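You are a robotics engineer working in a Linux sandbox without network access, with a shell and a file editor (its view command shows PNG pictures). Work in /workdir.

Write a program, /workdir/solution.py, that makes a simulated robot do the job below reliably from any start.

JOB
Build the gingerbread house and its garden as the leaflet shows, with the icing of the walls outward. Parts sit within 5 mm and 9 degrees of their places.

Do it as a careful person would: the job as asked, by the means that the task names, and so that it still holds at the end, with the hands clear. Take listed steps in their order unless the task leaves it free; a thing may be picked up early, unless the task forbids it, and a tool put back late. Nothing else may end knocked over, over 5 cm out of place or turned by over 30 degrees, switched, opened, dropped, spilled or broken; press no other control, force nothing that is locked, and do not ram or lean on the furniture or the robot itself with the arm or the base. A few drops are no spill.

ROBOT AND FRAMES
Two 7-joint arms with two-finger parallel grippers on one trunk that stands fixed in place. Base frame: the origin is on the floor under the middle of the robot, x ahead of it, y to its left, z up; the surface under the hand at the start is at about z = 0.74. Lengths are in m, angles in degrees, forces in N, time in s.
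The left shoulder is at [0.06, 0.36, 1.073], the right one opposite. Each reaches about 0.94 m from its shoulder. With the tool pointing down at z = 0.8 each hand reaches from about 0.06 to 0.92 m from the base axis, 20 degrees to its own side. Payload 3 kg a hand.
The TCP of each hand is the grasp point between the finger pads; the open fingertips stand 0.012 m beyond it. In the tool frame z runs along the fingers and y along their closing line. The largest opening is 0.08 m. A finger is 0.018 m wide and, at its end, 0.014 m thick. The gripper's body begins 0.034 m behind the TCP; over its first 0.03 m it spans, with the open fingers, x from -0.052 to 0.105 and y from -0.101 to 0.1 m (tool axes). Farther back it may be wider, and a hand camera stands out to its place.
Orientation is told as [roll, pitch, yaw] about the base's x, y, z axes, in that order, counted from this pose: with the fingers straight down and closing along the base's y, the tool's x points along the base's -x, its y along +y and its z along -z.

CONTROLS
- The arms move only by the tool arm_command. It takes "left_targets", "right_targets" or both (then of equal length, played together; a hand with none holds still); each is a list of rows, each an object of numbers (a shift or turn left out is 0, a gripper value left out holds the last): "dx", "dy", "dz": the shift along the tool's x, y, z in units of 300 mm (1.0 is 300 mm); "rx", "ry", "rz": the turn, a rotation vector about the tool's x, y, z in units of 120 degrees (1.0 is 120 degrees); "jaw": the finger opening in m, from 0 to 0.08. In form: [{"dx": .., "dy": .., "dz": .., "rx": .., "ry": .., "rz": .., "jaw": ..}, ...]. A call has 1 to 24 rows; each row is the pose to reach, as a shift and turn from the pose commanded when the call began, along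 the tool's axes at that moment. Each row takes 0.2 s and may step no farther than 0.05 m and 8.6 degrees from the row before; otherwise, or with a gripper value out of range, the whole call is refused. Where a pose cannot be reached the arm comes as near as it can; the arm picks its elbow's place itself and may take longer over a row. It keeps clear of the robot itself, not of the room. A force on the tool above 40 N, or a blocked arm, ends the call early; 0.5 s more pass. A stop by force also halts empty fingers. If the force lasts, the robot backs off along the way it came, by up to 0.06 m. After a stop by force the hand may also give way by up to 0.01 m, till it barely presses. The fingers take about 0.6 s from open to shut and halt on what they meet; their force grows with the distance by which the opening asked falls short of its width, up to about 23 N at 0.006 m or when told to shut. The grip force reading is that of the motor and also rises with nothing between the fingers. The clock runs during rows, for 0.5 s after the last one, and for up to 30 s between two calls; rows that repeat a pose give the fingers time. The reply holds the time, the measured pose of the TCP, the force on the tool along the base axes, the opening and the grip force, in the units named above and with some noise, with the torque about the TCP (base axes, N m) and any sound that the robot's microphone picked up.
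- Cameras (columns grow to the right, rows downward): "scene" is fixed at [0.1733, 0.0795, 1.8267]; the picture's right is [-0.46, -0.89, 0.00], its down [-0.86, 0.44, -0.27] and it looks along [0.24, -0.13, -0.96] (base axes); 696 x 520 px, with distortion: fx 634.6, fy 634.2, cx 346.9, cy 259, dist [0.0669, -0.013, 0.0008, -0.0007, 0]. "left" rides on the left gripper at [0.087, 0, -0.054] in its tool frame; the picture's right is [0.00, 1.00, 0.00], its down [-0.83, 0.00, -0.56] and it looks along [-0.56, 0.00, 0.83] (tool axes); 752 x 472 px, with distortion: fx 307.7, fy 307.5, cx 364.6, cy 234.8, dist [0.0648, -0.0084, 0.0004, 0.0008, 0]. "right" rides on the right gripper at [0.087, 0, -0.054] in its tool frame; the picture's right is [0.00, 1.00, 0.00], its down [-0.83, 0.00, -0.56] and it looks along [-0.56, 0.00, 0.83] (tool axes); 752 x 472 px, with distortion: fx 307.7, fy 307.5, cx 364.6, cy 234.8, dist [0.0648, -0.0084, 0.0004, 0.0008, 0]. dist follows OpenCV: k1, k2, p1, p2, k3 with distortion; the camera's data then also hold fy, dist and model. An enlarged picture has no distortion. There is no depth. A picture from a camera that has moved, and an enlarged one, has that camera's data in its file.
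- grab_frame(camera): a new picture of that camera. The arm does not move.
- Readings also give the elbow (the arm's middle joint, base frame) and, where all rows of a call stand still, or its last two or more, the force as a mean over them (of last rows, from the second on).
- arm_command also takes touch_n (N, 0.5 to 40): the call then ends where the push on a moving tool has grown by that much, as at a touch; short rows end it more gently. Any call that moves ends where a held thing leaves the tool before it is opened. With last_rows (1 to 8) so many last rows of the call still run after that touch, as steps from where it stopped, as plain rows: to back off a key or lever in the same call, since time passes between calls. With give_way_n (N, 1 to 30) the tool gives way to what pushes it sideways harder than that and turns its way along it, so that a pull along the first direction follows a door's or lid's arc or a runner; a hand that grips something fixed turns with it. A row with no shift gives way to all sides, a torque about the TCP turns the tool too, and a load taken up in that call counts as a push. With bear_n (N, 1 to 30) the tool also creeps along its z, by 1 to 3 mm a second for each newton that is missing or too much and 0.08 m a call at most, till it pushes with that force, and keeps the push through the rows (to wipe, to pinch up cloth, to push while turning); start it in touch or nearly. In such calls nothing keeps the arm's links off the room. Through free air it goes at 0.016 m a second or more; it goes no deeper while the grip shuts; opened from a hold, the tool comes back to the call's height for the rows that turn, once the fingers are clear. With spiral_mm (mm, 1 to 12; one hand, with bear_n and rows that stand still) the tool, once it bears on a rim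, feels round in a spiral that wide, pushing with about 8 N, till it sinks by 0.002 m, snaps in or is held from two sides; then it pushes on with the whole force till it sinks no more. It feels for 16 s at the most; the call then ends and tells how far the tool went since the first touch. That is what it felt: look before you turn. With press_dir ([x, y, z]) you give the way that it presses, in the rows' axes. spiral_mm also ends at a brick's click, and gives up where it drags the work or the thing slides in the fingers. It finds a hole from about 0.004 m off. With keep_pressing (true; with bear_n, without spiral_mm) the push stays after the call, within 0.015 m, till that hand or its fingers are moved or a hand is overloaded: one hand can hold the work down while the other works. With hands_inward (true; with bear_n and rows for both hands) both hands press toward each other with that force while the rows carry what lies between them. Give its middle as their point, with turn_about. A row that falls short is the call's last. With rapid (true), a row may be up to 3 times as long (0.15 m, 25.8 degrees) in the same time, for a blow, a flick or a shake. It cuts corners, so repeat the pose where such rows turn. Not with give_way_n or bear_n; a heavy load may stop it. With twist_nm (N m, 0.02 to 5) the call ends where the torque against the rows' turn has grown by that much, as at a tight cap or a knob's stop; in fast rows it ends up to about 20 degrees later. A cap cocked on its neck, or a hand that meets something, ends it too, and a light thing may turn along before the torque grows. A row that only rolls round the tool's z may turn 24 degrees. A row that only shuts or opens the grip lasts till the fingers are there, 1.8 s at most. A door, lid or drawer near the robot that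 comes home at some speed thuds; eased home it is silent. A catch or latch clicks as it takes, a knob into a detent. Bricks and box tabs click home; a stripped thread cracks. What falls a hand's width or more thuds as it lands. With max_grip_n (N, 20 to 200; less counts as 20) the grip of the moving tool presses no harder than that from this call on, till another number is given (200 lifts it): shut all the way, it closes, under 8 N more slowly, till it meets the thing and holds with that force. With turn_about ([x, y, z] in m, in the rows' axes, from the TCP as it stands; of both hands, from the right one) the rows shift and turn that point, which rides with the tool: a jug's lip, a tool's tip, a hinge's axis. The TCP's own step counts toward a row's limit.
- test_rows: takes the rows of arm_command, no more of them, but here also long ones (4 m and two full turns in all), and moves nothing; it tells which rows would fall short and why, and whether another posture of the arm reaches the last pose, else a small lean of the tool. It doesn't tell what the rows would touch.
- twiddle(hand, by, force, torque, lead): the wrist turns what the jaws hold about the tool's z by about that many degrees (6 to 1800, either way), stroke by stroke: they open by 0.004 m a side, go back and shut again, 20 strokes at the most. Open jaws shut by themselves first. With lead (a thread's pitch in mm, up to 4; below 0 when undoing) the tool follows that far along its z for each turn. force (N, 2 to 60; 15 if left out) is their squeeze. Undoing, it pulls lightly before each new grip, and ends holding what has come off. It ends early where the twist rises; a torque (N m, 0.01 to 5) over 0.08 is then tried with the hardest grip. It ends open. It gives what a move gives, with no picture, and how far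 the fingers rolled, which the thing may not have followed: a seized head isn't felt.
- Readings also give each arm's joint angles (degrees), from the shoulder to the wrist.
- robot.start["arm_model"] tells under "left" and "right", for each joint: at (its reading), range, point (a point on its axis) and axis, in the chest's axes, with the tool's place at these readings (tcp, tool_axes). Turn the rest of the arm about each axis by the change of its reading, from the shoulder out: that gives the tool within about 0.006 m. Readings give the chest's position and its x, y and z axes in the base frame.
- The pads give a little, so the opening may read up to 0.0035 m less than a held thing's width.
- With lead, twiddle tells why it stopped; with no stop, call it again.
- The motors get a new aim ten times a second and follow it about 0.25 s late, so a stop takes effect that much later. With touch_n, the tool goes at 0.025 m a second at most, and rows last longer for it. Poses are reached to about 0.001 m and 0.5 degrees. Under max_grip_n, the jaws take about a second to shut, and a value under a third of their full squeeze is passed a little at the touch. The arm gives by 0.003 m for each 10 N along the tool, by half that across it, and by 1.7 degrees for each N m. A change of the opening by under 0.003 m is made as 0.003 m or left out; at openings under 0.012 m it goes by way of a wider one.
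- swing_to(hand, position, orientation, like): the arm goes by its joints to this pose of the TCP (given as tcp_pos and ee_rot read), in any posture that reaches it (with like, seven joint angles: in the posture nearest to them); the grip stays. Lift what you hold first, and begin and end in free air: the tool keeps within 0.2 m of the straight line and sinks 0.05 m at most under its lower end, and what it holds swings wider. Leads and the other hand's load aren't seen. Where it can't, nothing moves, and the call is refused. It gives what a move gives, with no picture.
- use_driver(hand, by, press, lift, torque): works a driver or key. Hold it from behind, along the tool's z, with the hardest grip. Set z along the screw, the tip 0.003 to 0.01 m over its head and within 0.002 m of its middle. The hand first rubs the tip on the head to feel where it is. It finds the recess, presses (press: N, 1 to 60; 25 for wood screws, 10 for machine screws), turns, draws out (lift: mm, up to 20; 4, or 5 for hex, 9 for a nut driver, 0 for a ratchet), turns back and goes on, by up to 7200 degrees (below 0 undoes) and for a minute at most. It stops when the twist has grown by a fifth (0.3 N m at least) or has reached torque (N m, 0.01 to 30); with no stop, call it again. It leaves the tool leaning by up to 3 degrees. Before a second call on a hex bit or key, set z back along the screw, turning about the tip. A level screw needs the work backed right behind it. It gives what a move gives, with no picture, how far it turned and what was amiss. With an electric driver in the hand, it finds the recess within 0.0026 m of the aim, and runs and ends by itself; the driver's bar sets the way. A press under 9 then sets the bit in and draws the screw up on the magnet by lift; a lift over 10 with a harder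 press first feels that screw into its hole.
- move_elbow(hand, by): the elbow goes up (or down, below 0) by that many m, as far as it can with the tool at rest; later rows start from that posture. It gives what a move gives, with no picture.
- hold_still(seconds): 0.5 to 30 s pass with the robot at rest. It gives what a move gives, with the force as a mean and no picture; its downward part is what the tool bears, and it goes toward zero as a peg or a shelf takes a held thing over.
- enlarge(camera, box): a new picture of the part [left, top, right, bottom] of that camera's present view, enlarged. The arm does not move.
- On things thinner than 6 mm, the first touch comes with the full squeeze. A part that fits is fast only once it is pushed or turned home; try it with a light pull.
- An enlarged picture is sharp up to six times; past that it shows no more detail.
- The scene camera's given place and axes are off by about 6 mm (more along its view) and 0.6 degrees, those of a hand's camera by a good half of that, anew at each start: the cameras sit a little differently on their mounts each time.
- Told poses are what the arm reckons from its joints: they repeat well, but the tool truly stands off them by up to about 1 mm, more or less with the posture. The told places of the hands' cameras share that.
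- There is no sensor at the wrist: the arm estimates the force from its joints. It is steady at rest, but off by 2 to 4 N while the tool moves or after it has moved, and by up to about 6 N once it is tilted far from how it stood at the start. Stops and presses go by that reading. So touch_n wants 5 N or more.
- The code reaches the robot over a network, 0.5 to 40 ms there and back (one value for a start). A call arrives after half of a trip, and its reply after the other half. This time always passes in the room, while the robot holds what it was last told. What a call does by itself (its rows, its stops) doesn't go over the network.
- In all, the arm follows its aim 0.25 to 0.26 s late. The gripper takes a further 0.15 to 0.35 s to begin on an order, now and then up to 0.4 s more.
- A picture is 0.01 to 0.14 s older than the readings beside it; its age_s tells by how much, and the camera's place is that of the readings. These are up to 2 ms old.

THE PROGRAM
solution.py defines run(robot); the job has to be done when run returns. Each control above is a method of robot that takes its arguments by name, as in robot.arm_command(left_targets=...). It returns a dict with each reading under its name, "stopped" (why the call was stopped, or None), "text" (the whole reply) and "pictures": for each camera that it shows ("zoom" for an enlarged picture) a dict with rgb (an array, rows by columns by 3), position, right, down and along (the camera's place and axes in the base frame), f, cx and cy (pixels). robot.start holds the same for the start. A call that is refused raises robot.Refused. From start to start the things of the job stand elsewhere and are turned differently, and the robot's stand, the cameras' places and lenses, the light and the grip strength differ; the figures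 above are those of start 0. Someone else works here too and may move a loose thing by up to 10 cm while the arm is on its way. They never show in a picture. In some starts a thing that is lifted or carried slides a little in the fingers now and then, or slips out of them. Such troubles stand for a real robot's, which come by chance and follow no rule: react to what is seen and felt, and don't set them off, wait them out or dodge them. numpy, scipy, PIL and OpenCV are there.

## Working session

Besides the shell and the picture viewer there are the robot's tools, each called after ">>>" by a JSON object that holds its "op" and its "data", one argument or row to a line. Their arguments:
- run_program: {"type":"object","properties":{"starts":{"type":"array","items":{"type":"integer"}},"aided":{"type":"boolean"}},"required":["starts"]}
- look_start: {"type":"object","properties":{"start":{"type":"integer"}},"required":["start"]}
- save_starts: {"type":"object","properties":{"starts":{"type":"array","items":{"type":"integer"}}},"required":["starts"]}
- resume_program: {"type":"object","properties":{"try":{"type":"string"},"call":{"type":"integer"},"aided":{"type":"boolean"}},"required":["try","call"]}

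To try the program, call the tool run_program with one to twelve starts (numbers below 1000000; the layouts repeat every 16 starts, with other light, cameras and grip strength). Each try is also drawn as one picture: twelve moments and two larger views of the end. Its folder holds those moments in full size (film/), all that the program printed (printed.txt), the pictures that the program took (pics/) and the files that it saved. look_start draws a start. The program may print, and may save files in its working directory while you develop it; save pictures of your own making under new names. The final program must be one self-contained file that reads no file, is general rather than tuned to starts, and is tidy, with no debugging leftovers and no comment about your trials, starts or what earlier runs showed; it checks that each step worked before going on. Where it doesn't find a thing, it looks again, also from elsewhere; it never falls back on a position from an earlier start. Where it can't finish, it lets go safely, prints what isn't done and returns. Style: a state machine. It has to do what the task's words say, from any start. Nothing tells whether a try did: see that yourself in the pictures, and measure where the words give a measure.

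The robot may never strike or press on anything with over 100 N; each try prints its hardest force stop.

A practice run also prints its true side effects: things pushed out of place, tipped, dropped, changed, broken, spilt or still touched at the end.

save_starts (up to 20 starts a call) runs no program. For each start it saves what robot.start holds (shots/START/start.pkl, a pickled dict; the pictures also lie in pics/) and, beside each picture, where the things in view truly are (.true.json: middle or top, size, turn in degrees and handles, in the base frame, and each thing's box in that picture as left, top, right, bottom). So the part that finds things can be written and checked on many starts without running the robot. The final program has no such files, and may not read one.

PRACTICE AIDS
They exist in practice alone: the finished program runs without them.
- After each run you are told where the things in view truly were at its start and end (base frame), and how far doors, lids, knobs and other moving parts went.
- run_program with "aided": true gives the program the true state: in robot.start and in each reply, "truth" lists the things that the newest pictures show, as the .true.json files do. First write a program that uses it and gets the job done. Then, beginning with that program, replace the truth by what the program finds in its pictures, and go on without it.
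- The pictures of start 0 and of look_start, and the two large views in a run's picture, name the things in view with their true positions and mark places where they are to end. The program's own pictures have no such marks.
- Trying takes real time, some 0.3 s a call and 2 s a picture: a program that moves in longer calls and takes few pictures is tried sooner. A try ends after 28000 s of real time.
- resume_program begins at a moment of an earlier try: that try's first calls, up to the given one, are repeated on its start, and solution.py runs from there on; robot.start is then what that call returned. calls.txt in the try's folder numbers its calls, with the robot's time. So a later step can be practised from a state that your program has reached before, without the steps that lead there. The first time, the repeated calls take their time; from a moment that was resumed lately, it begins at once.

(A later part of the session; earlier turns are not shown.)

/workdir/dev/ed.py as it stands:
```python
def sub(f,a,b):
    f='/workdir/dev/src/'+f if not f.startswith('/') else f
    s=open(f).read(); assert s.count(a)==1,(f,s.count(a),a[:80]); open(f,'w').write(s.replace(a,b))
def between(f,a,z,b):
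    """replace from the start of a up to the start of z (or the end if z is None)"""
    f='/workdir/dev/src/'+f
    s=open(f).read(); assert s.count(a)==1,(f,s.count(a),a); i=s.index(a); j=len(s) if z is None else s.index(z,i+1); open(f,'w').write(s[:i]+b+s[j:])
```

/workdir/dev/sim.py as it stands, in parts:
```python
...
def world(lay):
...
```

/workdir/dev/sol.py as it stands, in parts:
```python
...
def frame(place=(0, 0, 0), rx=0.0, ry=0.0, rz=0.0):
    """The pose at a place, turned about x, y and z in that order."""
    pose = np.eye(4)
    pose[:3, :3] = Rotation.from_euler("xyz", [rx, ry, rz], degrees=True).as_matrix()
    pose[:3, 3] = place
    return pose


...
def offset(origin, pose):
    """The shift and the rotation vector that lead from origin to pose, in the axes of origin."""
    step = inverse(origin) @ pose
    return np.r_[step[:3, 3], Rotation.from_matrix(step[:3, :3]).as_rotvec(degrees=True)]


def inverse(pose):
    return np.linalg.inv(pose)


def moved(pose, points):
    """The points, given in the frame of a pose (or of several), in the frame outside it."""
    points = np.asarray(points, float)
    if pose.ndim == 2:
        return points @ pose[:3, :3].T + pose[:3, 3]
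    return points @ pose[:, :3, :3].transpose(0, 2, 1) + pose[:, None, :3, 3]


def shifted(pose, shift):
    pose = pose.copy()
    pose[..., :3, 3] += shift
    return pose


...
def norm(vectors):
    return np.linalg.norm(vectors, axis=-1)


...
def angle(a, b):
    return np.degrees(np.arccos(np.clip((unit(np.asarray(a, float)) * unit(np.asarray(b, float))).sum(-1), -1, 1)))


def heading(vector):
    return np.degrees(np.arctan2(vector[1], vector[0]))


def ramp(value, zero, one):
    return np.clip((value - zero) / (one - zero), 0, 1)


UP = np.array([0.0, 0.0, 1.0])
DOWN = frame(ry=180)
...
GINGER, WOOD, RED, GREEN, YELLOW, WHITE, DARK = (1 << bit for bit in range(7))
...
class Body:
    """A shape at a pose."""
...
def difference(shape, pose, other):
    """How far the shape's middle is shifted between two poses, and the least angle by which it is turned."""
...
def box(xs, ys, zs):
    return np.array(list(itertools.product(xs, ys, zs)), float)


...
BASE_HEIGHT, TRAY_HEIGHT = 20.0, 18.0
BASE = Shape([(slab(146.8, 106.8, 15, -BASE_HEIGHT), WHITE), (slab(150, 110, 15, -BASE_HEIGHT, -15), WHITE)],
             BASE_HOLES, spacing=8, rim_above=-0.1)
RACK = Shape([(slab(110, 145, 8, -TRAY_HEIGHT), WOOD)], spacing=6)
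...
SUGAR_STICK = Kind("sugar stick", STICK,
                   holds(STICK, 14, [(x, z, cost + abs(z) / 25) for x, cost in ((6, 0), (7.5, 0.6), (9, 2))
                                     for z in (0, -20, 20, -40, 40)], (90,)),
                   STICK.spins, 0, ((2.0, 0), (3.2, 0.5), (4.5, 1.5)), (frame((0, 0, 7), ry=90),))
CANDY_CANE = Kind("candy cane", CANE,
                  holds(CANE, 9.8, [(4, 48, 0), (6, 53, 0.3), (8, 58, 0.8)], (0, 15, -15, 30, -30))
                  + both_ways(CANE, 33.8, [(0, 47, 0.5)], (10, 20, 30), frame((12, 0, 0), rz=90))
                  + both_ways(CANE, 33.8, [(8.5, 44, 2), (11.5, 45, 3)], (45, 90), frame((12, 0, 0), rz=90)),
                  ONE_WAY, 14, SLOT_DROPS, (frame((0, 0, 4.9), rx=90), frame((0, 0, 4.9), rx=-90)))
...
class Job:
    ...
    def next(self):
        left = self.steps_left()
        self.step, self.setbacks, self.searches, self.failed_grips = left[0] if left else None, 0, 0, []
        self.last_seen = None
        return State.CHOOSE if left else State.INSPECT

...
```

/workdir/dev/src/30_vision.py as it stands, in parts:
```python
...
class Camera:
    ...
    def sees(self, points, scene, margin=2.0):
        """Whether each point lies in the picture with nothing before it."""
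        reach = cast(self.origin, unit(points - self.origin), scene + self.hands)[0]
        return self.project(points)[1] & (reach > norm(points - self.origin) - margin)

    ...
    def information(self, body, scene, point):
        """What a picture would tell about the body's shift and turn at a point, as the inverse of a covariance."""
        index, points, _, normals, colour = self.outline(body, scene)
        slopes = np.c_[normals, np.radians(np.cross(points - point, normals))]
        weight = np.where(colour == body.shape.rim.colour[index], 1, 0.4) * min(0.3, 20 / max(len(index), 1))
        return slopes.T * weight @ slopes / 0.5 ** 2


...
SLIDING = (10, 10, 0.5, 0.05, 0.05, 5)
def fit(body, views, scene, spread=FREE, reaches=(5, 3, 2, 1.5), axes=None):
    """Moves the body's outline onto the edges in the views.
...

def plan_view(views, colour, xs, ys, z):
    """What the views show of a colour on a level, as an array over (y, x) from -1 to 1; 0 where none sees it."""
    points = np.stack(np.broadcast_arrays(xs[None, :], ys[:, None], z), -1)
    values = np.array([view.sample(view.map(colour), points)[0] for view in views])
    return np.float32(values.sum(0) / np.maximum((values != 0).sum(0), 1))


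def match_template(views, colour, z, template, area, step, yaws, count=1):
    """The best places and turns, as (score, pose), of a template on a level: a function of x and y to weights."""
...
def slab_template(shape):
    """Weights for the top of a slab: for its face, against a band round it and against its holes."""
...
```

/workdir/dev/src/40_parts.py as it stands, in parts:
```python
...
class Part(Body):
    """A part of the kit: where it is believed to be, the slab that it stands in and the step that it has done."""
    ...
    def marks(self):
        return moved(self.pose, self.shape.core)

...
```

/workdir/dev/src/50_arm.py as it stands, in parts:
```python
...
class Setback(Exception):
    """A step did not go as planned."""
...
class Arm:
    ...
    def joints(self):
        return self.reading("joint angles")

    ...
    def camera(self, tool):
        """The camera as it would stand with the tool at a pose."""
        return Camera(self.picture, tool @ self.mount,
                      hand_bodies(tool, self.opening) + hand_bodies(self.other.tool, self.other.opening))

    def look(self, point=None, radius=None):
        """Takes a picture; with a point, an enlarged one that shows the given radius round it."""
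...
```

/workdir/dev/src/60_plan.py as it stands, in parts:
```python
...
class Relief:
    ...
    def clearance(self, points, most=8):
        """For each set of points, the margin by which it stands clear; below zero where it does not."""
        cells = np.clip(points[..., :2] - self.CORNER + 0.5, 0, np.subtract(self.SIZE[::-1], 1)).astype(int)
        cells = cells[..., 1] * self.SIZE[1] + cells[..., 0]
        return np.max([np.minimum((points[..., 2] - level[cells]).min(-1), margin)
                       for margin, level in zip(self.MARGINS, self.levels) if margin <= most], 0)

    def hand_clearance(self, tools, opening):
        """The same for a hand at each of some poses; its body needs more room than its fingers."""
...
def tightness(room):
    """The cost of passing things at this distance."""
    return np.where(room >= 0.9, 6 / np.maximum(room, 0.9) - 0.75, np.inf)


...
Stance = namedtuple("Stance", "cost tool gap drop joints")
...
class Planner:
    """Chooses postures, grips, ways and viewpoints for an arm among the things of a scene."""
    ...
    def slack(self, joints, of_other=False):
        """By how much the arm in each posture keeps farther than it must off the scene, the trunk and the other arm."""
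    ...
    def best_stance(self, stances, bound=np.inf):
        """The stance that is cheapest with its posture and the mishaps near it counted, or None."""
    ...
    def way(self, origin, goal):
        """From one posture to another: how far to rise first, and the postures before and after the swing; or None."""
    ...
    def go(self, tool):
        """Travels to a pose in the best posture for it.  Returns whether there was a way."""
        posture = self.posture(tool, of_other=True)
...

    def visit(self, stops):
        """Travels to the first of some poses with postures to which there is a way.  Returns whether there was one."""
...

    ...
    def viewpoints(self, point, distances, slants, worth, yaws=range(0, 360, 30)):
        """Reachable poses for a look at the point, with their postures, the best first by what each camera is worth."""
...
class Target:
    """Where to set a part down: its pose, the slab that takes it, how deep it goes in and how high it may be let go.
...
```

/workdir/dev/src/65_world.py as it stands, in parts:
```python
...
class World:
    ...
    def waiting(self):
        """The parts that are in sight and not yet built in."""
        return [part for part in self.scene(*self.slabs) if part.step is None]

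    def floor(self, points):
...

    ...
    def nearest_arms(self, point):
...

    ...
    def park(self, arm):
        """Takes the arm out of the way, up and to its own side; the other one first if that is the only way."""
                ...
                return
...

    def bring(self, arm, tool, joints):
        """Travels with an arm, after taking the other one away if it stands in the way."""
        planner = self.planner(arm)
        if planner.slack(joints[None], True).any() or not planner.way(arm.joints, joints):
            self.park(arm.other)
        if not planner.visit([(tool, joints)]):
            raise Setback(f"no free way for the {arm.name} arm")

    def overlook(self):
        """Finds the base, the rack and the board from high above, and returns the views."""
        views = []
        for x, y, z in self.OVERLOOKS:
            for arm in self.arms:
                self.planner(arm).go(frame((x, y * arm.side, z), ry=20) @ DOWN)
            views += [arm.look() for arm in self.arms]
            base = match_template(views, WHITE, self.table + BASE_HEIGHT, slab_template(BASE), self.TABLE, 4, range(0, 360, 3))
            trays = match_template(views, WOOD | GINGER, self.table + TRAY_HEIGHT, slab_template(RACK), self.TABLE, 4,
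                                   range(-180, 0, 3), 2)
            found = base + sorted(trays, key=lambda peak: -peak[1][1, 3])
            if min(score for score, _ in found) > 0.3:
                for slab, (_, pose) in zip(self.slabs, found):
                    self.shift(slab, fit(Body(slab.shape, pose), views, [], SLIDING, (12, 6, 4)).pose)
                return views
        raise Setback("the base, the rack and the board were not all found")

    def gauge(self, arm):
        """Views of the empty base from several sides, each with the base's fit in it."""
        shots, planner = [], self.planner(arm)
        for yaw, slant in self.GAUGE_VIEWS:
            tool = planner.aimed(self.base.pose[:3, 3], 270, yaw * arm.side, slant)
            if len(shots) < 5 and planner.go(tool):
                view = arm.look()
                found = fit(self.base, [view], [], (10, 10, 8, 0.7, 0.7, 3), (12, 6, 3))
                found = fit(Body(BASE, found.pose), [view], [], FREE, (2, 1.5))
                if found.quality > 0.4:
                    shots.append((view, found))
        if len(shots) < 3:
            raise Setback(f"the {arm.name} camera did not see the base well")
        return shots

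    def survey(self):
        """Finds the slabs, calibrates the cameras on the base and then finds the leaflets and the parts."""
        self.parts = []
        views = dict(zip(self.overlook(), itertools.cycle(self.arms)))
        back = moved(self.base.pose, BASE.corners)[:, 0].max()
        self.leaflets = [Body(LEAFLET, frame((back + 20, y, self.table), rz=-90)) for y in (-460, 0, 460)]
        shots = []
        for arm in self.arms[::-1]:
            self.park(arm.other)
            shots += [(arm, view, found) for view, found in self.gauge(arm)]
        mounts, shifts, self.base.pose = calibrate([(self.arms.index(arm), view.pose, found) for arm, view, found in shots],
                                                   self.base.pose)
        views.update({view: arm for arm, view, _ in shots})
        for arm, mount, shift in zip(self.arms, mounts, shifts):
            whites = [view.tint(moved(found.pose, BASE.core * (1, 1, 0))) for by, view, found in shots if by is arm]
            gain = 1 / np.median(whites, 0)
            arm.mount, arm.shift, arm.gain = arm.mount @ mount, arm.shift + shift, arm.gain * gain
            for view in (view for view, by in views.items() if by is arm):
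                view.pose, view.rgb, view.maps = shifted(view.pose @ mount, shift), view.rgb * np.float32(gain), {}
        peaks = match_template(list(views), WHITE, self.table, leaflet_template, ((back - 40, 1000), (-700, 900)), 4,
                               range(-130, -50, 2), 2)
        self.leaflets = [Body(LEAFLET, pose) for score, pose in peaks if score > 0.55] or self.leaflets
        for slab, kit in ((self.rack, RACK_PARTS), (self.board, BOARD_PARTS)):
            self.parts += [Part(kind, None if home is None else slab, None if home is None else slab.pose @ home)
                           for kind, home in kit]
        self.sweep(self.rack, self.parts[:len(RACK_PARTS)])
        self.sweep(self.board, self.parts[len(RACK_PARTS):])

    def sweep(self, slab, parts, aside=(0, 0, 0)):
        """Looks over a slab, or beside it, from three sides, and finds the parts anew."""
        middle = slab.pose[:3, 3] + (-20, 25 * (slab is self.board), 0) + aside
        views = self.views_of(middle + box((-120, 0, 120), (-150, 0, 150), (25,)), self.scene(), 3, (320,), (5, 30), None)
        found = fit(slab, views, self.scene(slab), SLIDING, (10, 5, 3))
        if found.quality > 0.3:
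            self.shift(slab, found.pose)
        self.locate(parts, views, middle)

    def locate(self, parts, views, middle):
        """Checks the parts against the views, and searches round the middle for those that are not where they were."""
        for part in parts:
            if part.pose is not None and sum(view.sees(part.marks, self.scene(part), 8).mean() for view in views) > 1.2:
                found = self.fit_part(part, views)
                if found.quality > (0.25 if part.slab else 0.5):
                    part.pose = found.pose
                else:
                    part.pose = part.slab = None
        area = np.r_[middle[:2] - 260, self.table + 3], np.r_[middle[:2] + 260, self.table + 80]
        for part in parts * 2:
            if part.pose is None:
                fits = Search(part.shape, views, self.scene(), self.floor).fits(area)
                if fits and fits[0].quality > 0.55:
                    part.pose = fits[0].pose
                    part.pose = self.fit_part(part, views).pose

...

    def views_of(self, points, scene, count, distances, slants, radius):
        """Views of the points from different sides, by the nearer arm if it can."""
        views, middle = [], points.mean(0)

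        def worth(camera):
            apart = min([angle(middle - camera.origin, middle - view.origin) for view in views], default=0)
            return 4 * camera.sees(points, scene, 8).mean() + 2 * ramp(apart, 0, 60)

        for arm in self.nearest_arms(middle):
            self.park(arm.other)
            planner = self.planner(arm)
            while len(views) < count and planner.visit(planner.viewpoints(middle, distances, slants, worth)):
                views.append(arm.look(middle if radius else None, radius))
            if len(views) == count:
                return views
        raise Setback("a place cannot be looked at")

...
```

```bash
cd /workdir/dev; grep -h "sweep \(RACK\|BOARD\)" ../runs/023*/log.txt | sed 's/.*sweep//;s/v\[.*\] q/q/' | cut -c1-22 | sort | tr '\n' ';' | cut -c1-900; python - <<'E'
from ed import *
f='30_vision.py'
sub(f,'''def plan_view(''','''def fit_either(body, views, scene, tight, loose, margin, axes=None):
    """The fit within the tight spread, unless one within the loose spread is better by the margin."""
    near = fit(body, views, scene, tight, (2.5, 1.5), axes)
    far = fit(body, views, scene, loose, (8, 5, 3, 2, 1.5), axes)
    return far if far.quality > near.quality + margin else near


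def plan_view(''')
f='65_world.py'
sub(f,'''        """The parts that are in sight and not yet built in."""
        return [part for part in self.scene(*self.slabs) if part.step is None]
''','''        """The parts that are in sight, not held and not yet built in."""
        return [part for part in self.scene(*self.slabs, *(arm.load for arm in self.arms)) if part.step is None]
''')
between(f,'    def bring(self','    def gauge(self','''    def bring(self, arm, tool, joints):
        """Travels with an arm, after taking the other one away if it stands in the way."""
        planner = self.planner(arm)
        if planner.slack(joints[None], True).any() or not planner.way(arm.joints, joints):
            self.park(arm.other)
        if not planner.visit([(tool, joints)]):
            self.park(arm.other)
            if not planner.go(tool):
                raise Setback(f"no free way for the {arm.name} arm")

    def overlook(self):
        """Views from high above, and the rough poses of the base, the rack and the board in them."""
        views, known = [], self.base.pose is not None
        yaws = heading(self.base.pose[:3, 0]) + np.arange(-45, 46, 3) if known else range(0, 360, 3)
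        for x, y, z in self.OVERLOOKS:
            for arm in self.arms:
                self.planner(arm).go(frame((x, y * arm.side, z), ry=20) @ DOWN)
            views += [arm.look() for arm in self.arms]
            base = match_template(views, WHITE, self.table + BASE_HEIGHT, slab_template(BASE), self.TABLE, 4, yaws)
            trays = match_template(views, WOOD | GINGER, self.table + TRAY_HEIGHT, slab_template(RACK), self.TABLE, 4,
                                   range(-180, 0, 3), 2)
            found = base + sorted(trays, key=lambda peak: -peak[1][1, 3])
            if min(score for score, _ in found) > (0.15 if known else 0.3):
                return views, [fit(Body(slab.shape, pose), views, [], SLIDING, (12, 6, 4)).pose
                               for slab, (_, pose) in zip(self.slabs, found)]
        raise Setback("the base, the rack and the board were not all found")

    def recheck(self):
        """Looks whether the base, the rack or the board has been moved, and follows it.  Returns whether one has."""
        moves = [(slab, pose) for slab, pose in zip(self.slabs, self.overlook()[1])
                 if norm(offset(slab.pose, pose) / (6, 6, 20, 9, 9, 2.5)) > 1]
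        for slab, pose in moves:
            self.shift(slab, pose)
        for slab, _ in moves:
            self.sweep(slab, self.waiting())
        return bool(moves)

''')
sub(f,'''        views = dict(zip(self.overlook(), itertools.cycle(self.arms)))
''','''        views, (self.base.pose, self.rack.pose, self.board.pose) = self.overlook()
        views = dict(zip(views, itertools.cycle(self.arms)))
''')
between(f,'    def sweep(self','    def locate(self','''    def sweep(self, slab, parts, aside=(0, 0, 0)):
        """Looks over a slab, or beside it, from three sides, and finds the parts anew."""
        middle = slab.pose[:3, 3] + (-20, 25 * (slab is self.board), 0) + aside
        points = middle + box((-120, 0, 120), (-150, 0, 150), (25,))
        views = self.views_of(points, self.scene(), 3, (320,), (5, 30), None)
        self.follow(slab, views, 0 if slab is not self.base else 1)
        self.locate(parts, views, middle)

''')
between(f,'    def views_of(self',None,'''    def gather(self, views, count, middle, radius, distances, slants, worth, witness=None):
        """Adds views of a place until there are count of them, each from the viewpoint that is then worth most.

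        They are taken by the nearer arm if it can, or else by the witness, a planner for the arm that holds nothing.
        """
        for arm in [witness.arm] if witness else sorted(self.nearest_arms(middle), key=lambda arm: bool(arm.load)):
            if len(views) < count and not witness:
                self.park(arm.other)
            planner = witness or self.planner(arm)
            while len(views) < count and planner.visit(planner.viewpoints(middle, distances, slants, worth)):
                views.append(arm.look(middle if radius else None, radius))

    def views_of(self, points, scene, count, distances, slants, radius):
        """Views that show most of the points, from different sides."""
        views, middle = [], points.mean(0)

        def worth(camera):
            apart = min([angle(middle - camera.origin, middle - view.origin) for view in views], default=0)
            return 4 * camera.sees(points, scene, 8).mean() + 2 * ramp(apart, 0, 60)

        self.gather(views, count, middle, radius, distances, slants, worth)
        if len(views) < 2:
            raise Setback("a place cannot be looked at")
        return views

    def study(self, part):
        """Close views of a part from different sides."""
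        return self.views_of(part.marks, self.scene(part), 2, (210, 270), (15, 35, 50), part.shape.radius + 25)

    def examine(self, part, point, view, witness=None):
        """The view of a part, and before it two more, corrected by the base, that tell most about the part at a point."""
        views, scene, told = [view] if view else [], self.scene(part) + self.leaflets, {}

        def worth(camera):
            told.update({seen: seen.information(part, scene, point) for seen in views if seen not in told})
            known = np.diag([3.0, 3, 3, 6, 6, 6]) ** 2
            known = inverse(inverse(known) + sum(told.values()) + camera.information(part, scene, point))
            return -1.5 * np.log(np.diag(known) @ (1, 1, 0.4, 0.1, 0.1, 0.05 * (len(part.kind.spins) <= 2)))

        stations = ((300, 380, 460), (45, 57, 68)) if witness else ((230, 300), (20, 40, 58))
        self.gather(views, len(views) + 2, (part.centre + point) / 2, part.shape.radius + 45, *stations, worth, witness)
        for seen in views[bool(view):]:
            self.anchor(seen, point)
        return views[::-1]

    def anchor(self, view, point):
        """Corrects the view's pose by the base as it shows round a point, and returns the correction."""
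        found = fit(self.base, [view], self.scene(self.base), (1, 1, 0.7, 0.03, 0.03, 0.15), (3, 2, 1.5), frame(point))
        correction = self.base.pose @ inverse(found.pose)
        view.pose = correction @ view.pose
        return correction

    def follow(self, slab, views, least=1):
        """Follows a slab that was pushed a little, by more than least.  Returns whether the views show it there."""
        found = fit(slab, views, self.scene(slab), (5, 5, 0.7, 0.03, 0.03, 1.5), (10, 5, 2.5, 1.5))
        change = offset(slab.pose, found.pose)
        if found.quality > 0.4 and max(norm(change[:2]) / 2, abs(change[5]) / 0.8) > least:
            self.shift(slab, slab.pose @ frame((*change[:2], 0), rz=change[5]))
        return found.quality > 0.4

    def judge(self, part, step, views, bar):
        """Fits a part near its place in the house.  Returns the fit and whether it is as good as the bar and in place."""
        found = fit_either(part, views, self.scene(part), (0.7, 0.7, 1, 0.8, 0.8, 1.2), (3, 3, 4, 5, 5, 6), 0.08)
        return found, found.quality > bar and self.in_place(part.kind, found.pose, step)

    def in_place(self, kind, pose, step):
        return any(shift < 4.3 and turn < 7.5 and (len(kind.spins) > 1 or pose[:3, 1] @ place[:3, 1] > 0)
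                   for place in [self.base.pose @ step.goal] for shift, turn in [difference(kind.shape, pose, place)])


class Strategy:
    """Decides by which arm and grip a part is moved, and where it is laid down in between if one grip will not do."""

    def __init__(self, world):
        self.world = world

    def goal(self, step):
        base = self.world.base
        return Target(base.pose @ shifted(step.goal, (step.aside, 0, 0)), base, step.kind.depth, step.kind.drops, step)

    def planners(self, part, relief):
        return [Planner(arm, relief) for arm in self.world.nearest_arms(part.centre)]

    @staticmethod
    def cheapest(planners, kind, pickings, target, bound=np.inf):
        """The best plan of the nearer arm, unless the other has a much better one; or None."""
        plan = planners[0].plan(kind, pickings, target, bound)
        if not plan or plan.cost > 5:
            return planners[1].plan(kind, pickings, target, plan.cost - 1.5 if plan else bound) or plan
        return plan

    def direct(self, part, target):
        """The plan for bringing the part to the target with one grip, or None."""
        planners = self.planners(part, self.world.relief(part))
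        return self.cheapest(planners, part.kind, planners[0].pickings(part), target)

    def shelves(self, part, shun):
        """Targets at which the part could rest on the board, the roomiest first; shun is a part to keep away from."""
        board, others = self.world.board, [other for other in self.world.waiting() if other is not part]
        spots = moved(board.pose, box(range(-90, 91, 15), range(-120, 121, 15), (0,)))
        room = np.full(len(spots), 100.0)
        for other in others:
            tall = other is shun or other.marks[:, 2].max() > board.pose[2, 3] + 35
            room = np.minimum(room, norm(spots[:, None, :2] - other.marks[:, :2]).min(1) - 40 * tall)
        room -= norm(spots - board.centre) / 5
        relief, rest = self.world.relief(part), part.kind.rests[int(part.pose[2, 2] < -0.7 and part.shape.radius < 20)]
        rest = shifted(rest, -moved(rest, part.shape.centre) * (1, 1, 0))
        for _ in range(4):
            spot = spots[np.argmax(room)]
            room[norm(spots - spot) < 55] = -np.inf
            for yaw in range(0, 360, 360 if len(part.kind.spins) > 2 and rest[2, 2] > 0.9 else 45):
                pose = frame(spot, rz=heading(board.pose[:3, 0]) + yaw) @ rest
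                points = moved(pose, part.shape.skin)
                if ((np.abs(moved(inverse(board.pose), points)[:, :2]) < (112, 147)).all()
                        and relief.clearance(points + 9 * UP) >= 8):
                    yield Target(pose)

    def detour(self, part, target, shun, bound):
        """The plan for setting the part down so that it is easy to bring to the target from there; or None.

        It is laid on the board or, if it is pegged and due, stood in its own hole at another turn.
        """
        planners, best = self.planners(part, self.world.relief(part)), None
        pickings, stages = planners[0].pickings(part), list(self.shelves(part, shun))
        if part.pegged and not shun and not part.slab:
            stages += [Target(target.pose @ frame(rz=yaw), target.slab, target.depth, target.drops)
                       for yaw in range(45, 360 // len(part.kind.spins), 45)]
        for stage in stages if pickings else ():
            plan = self.cheapest(planners, part.kind, pickings, stage, bound)
            if not plan or (best and best.cost < plan.cost + 0.5 and norm(best.target.pose[:3, 3] - stage.pose[:3, 3]) > 50
                            and not stage.slab and bound < 30):
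                continue
            onward = planners[0].pickings(Part(part.kind, stage.slab, stage.pose))
            onward = self.cheapest(planners, part.kind, onward, target, bound - plan.cost)
            total = plan.cost + (onward.cost if onward else 30 if shun or not part.detours else np.inf)
            if total < bound:
                bound, best = total, plan
        return best

    def within_reach(self, part, *without, extra=()):
        """Whether the part could be gripped, with some things taken away and others added."""
        planners = self.planners(part, self.world.relief(part, *without, extra=extra))
        return any(planner.best_stance(stances, 11 - hold.cost)
                   for hold, stances in planners[0].pickings(part) for planner in planners)

    def obstacle(self, part):
        """The loose or pegged part that has to be moved before this one can be gripped, or None."""
        near = sorted((other for other in self.world.waiting()
                       if other is not part and other.detours < 2 and other.slab is not self.world.rack),
                      key=lambda other: norm(other.centre - part.centre) + 100 * (other.kind is CANDY_CANE))[:5]
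        for count in (1, 2, 3):
            for group in itertools.combinations(near, count):
                if self.within_reach(part, *group):
                    return next((other for other in group if self.within_reach(other)), None)
        return None

    def drag(self, part):
        """The arm, the stance and the shift by which shut fingers can draw a part to where it can be gripped; or None."""
        relief, top = self.world.relief(part), moved(part.pose, part.shape.pieces[0])
        tools = np.array([frame((*top.mean(0)[:2], top[:, 2].max() + 12), rz=yaw) @ DOWN for yaw in range(0, 360, 15)])
        yaws = heading(part.pose[:3, 2]) + np.arange(0, 360, 180 if part.kind is SUGAR_STICK else 45)
        for distance, yaw in itertools.product(range(25, 130, 20), yaws):
            shifts = np.linspace(0, distance, 8)[:, None] * frame(rz=yaw)[:3, 0]
            if (relief.clearance(part.marks + shifts[:, None] + UP, 0.6).min() > 0
                    and np.ptp(self.world.floor(part.centre + shifts)) < 1
                    and all(self.within_reach(Part(part.kind, None, shifted(part.pose, share * shifts[-1])), part)
                            for share in (0.85, 1))):
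                costs = tightness(np.min([relief.hand_clearance(shifted(tools, shift), 0) for shift in shifts], 0))
                stances = [Stance(costs[k], tools[k], 0, 0, None) for k in np.argsort(costs)]
                for planner in self.planners(part, relief):
                    if stance := planner.best_stance(stances):
                        return planner.arm, stance, shifts[-1]
        return None

    def endangered(self, step):
        """A loose part that could no longer be gripped once the step is done, or None."""
        loose = [part for part in self.world.waiting() if not part.slab]
        built = Body(step.kind.shape, self.goal(step).pose)
        for part in loose:
            if (part.kind is not step.kind and not part.detours and norm(part.centre - built.centre) < 220
                    and not self.within_reach(part, *loose, extra=[built]) and self.within_reach(part, *loose)):
                return part
        return None
''')
sub(f,'''        return any(shift < 4.3 and turn < 7.5 and (len(kind.spins) > 1 or pose[:3, 1] @ place[:3, 1] > 0)
                   for place in [self.base.pose @ step.goal] for shift, turn in [difference(kind.shape, pose, place)])
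''','''        place = self.base.pose @ step.goal
        shift, turn = difference(kind.shape, pose, place)
        return shift < 4.3 and turn < 7.5 and (len(kind.spins) > 1 or pose[:3, 1] @ place[:3, 1] > 0)
''')
E
```

```text
 BOARD q=0.59/0.57 d=[; BOARD q=0.61/0.62 d=[; BOARD q=0.63/0.64 d=[; BOARD q=0.67/0.68 d=[; BOARD q=0.84/0.93 d=[; BOARD q=0.85/0.91 d=[; BOARD q=0.91/0.94 d=[; BOARD q=0.92/0.97 d=[; BOARD q=0.93/0.95 d=[; BOARD q=0.95/0.99 d=[; BOARD q=0.96/0.99 d=[; BOARD q=0.98/1.00 d=[; RACK q=0.86/0.70 d=[-; RACK q=0.91/0.92 d=[ ; RACK q=0.91/0.98 d=[-; RACK q=0.93/0.94 d=[ ; RACK q=0.93/0.94 d=[ ; RACK q=0.94/0.84 d=[ ; RACK q=0.94/0.95 d=[ ; RACK q=0.94/0.99 d=[ ; RACK q=0.97/0.93 d=[ ; RACK q=0.99/0.99 d=[ ;
```

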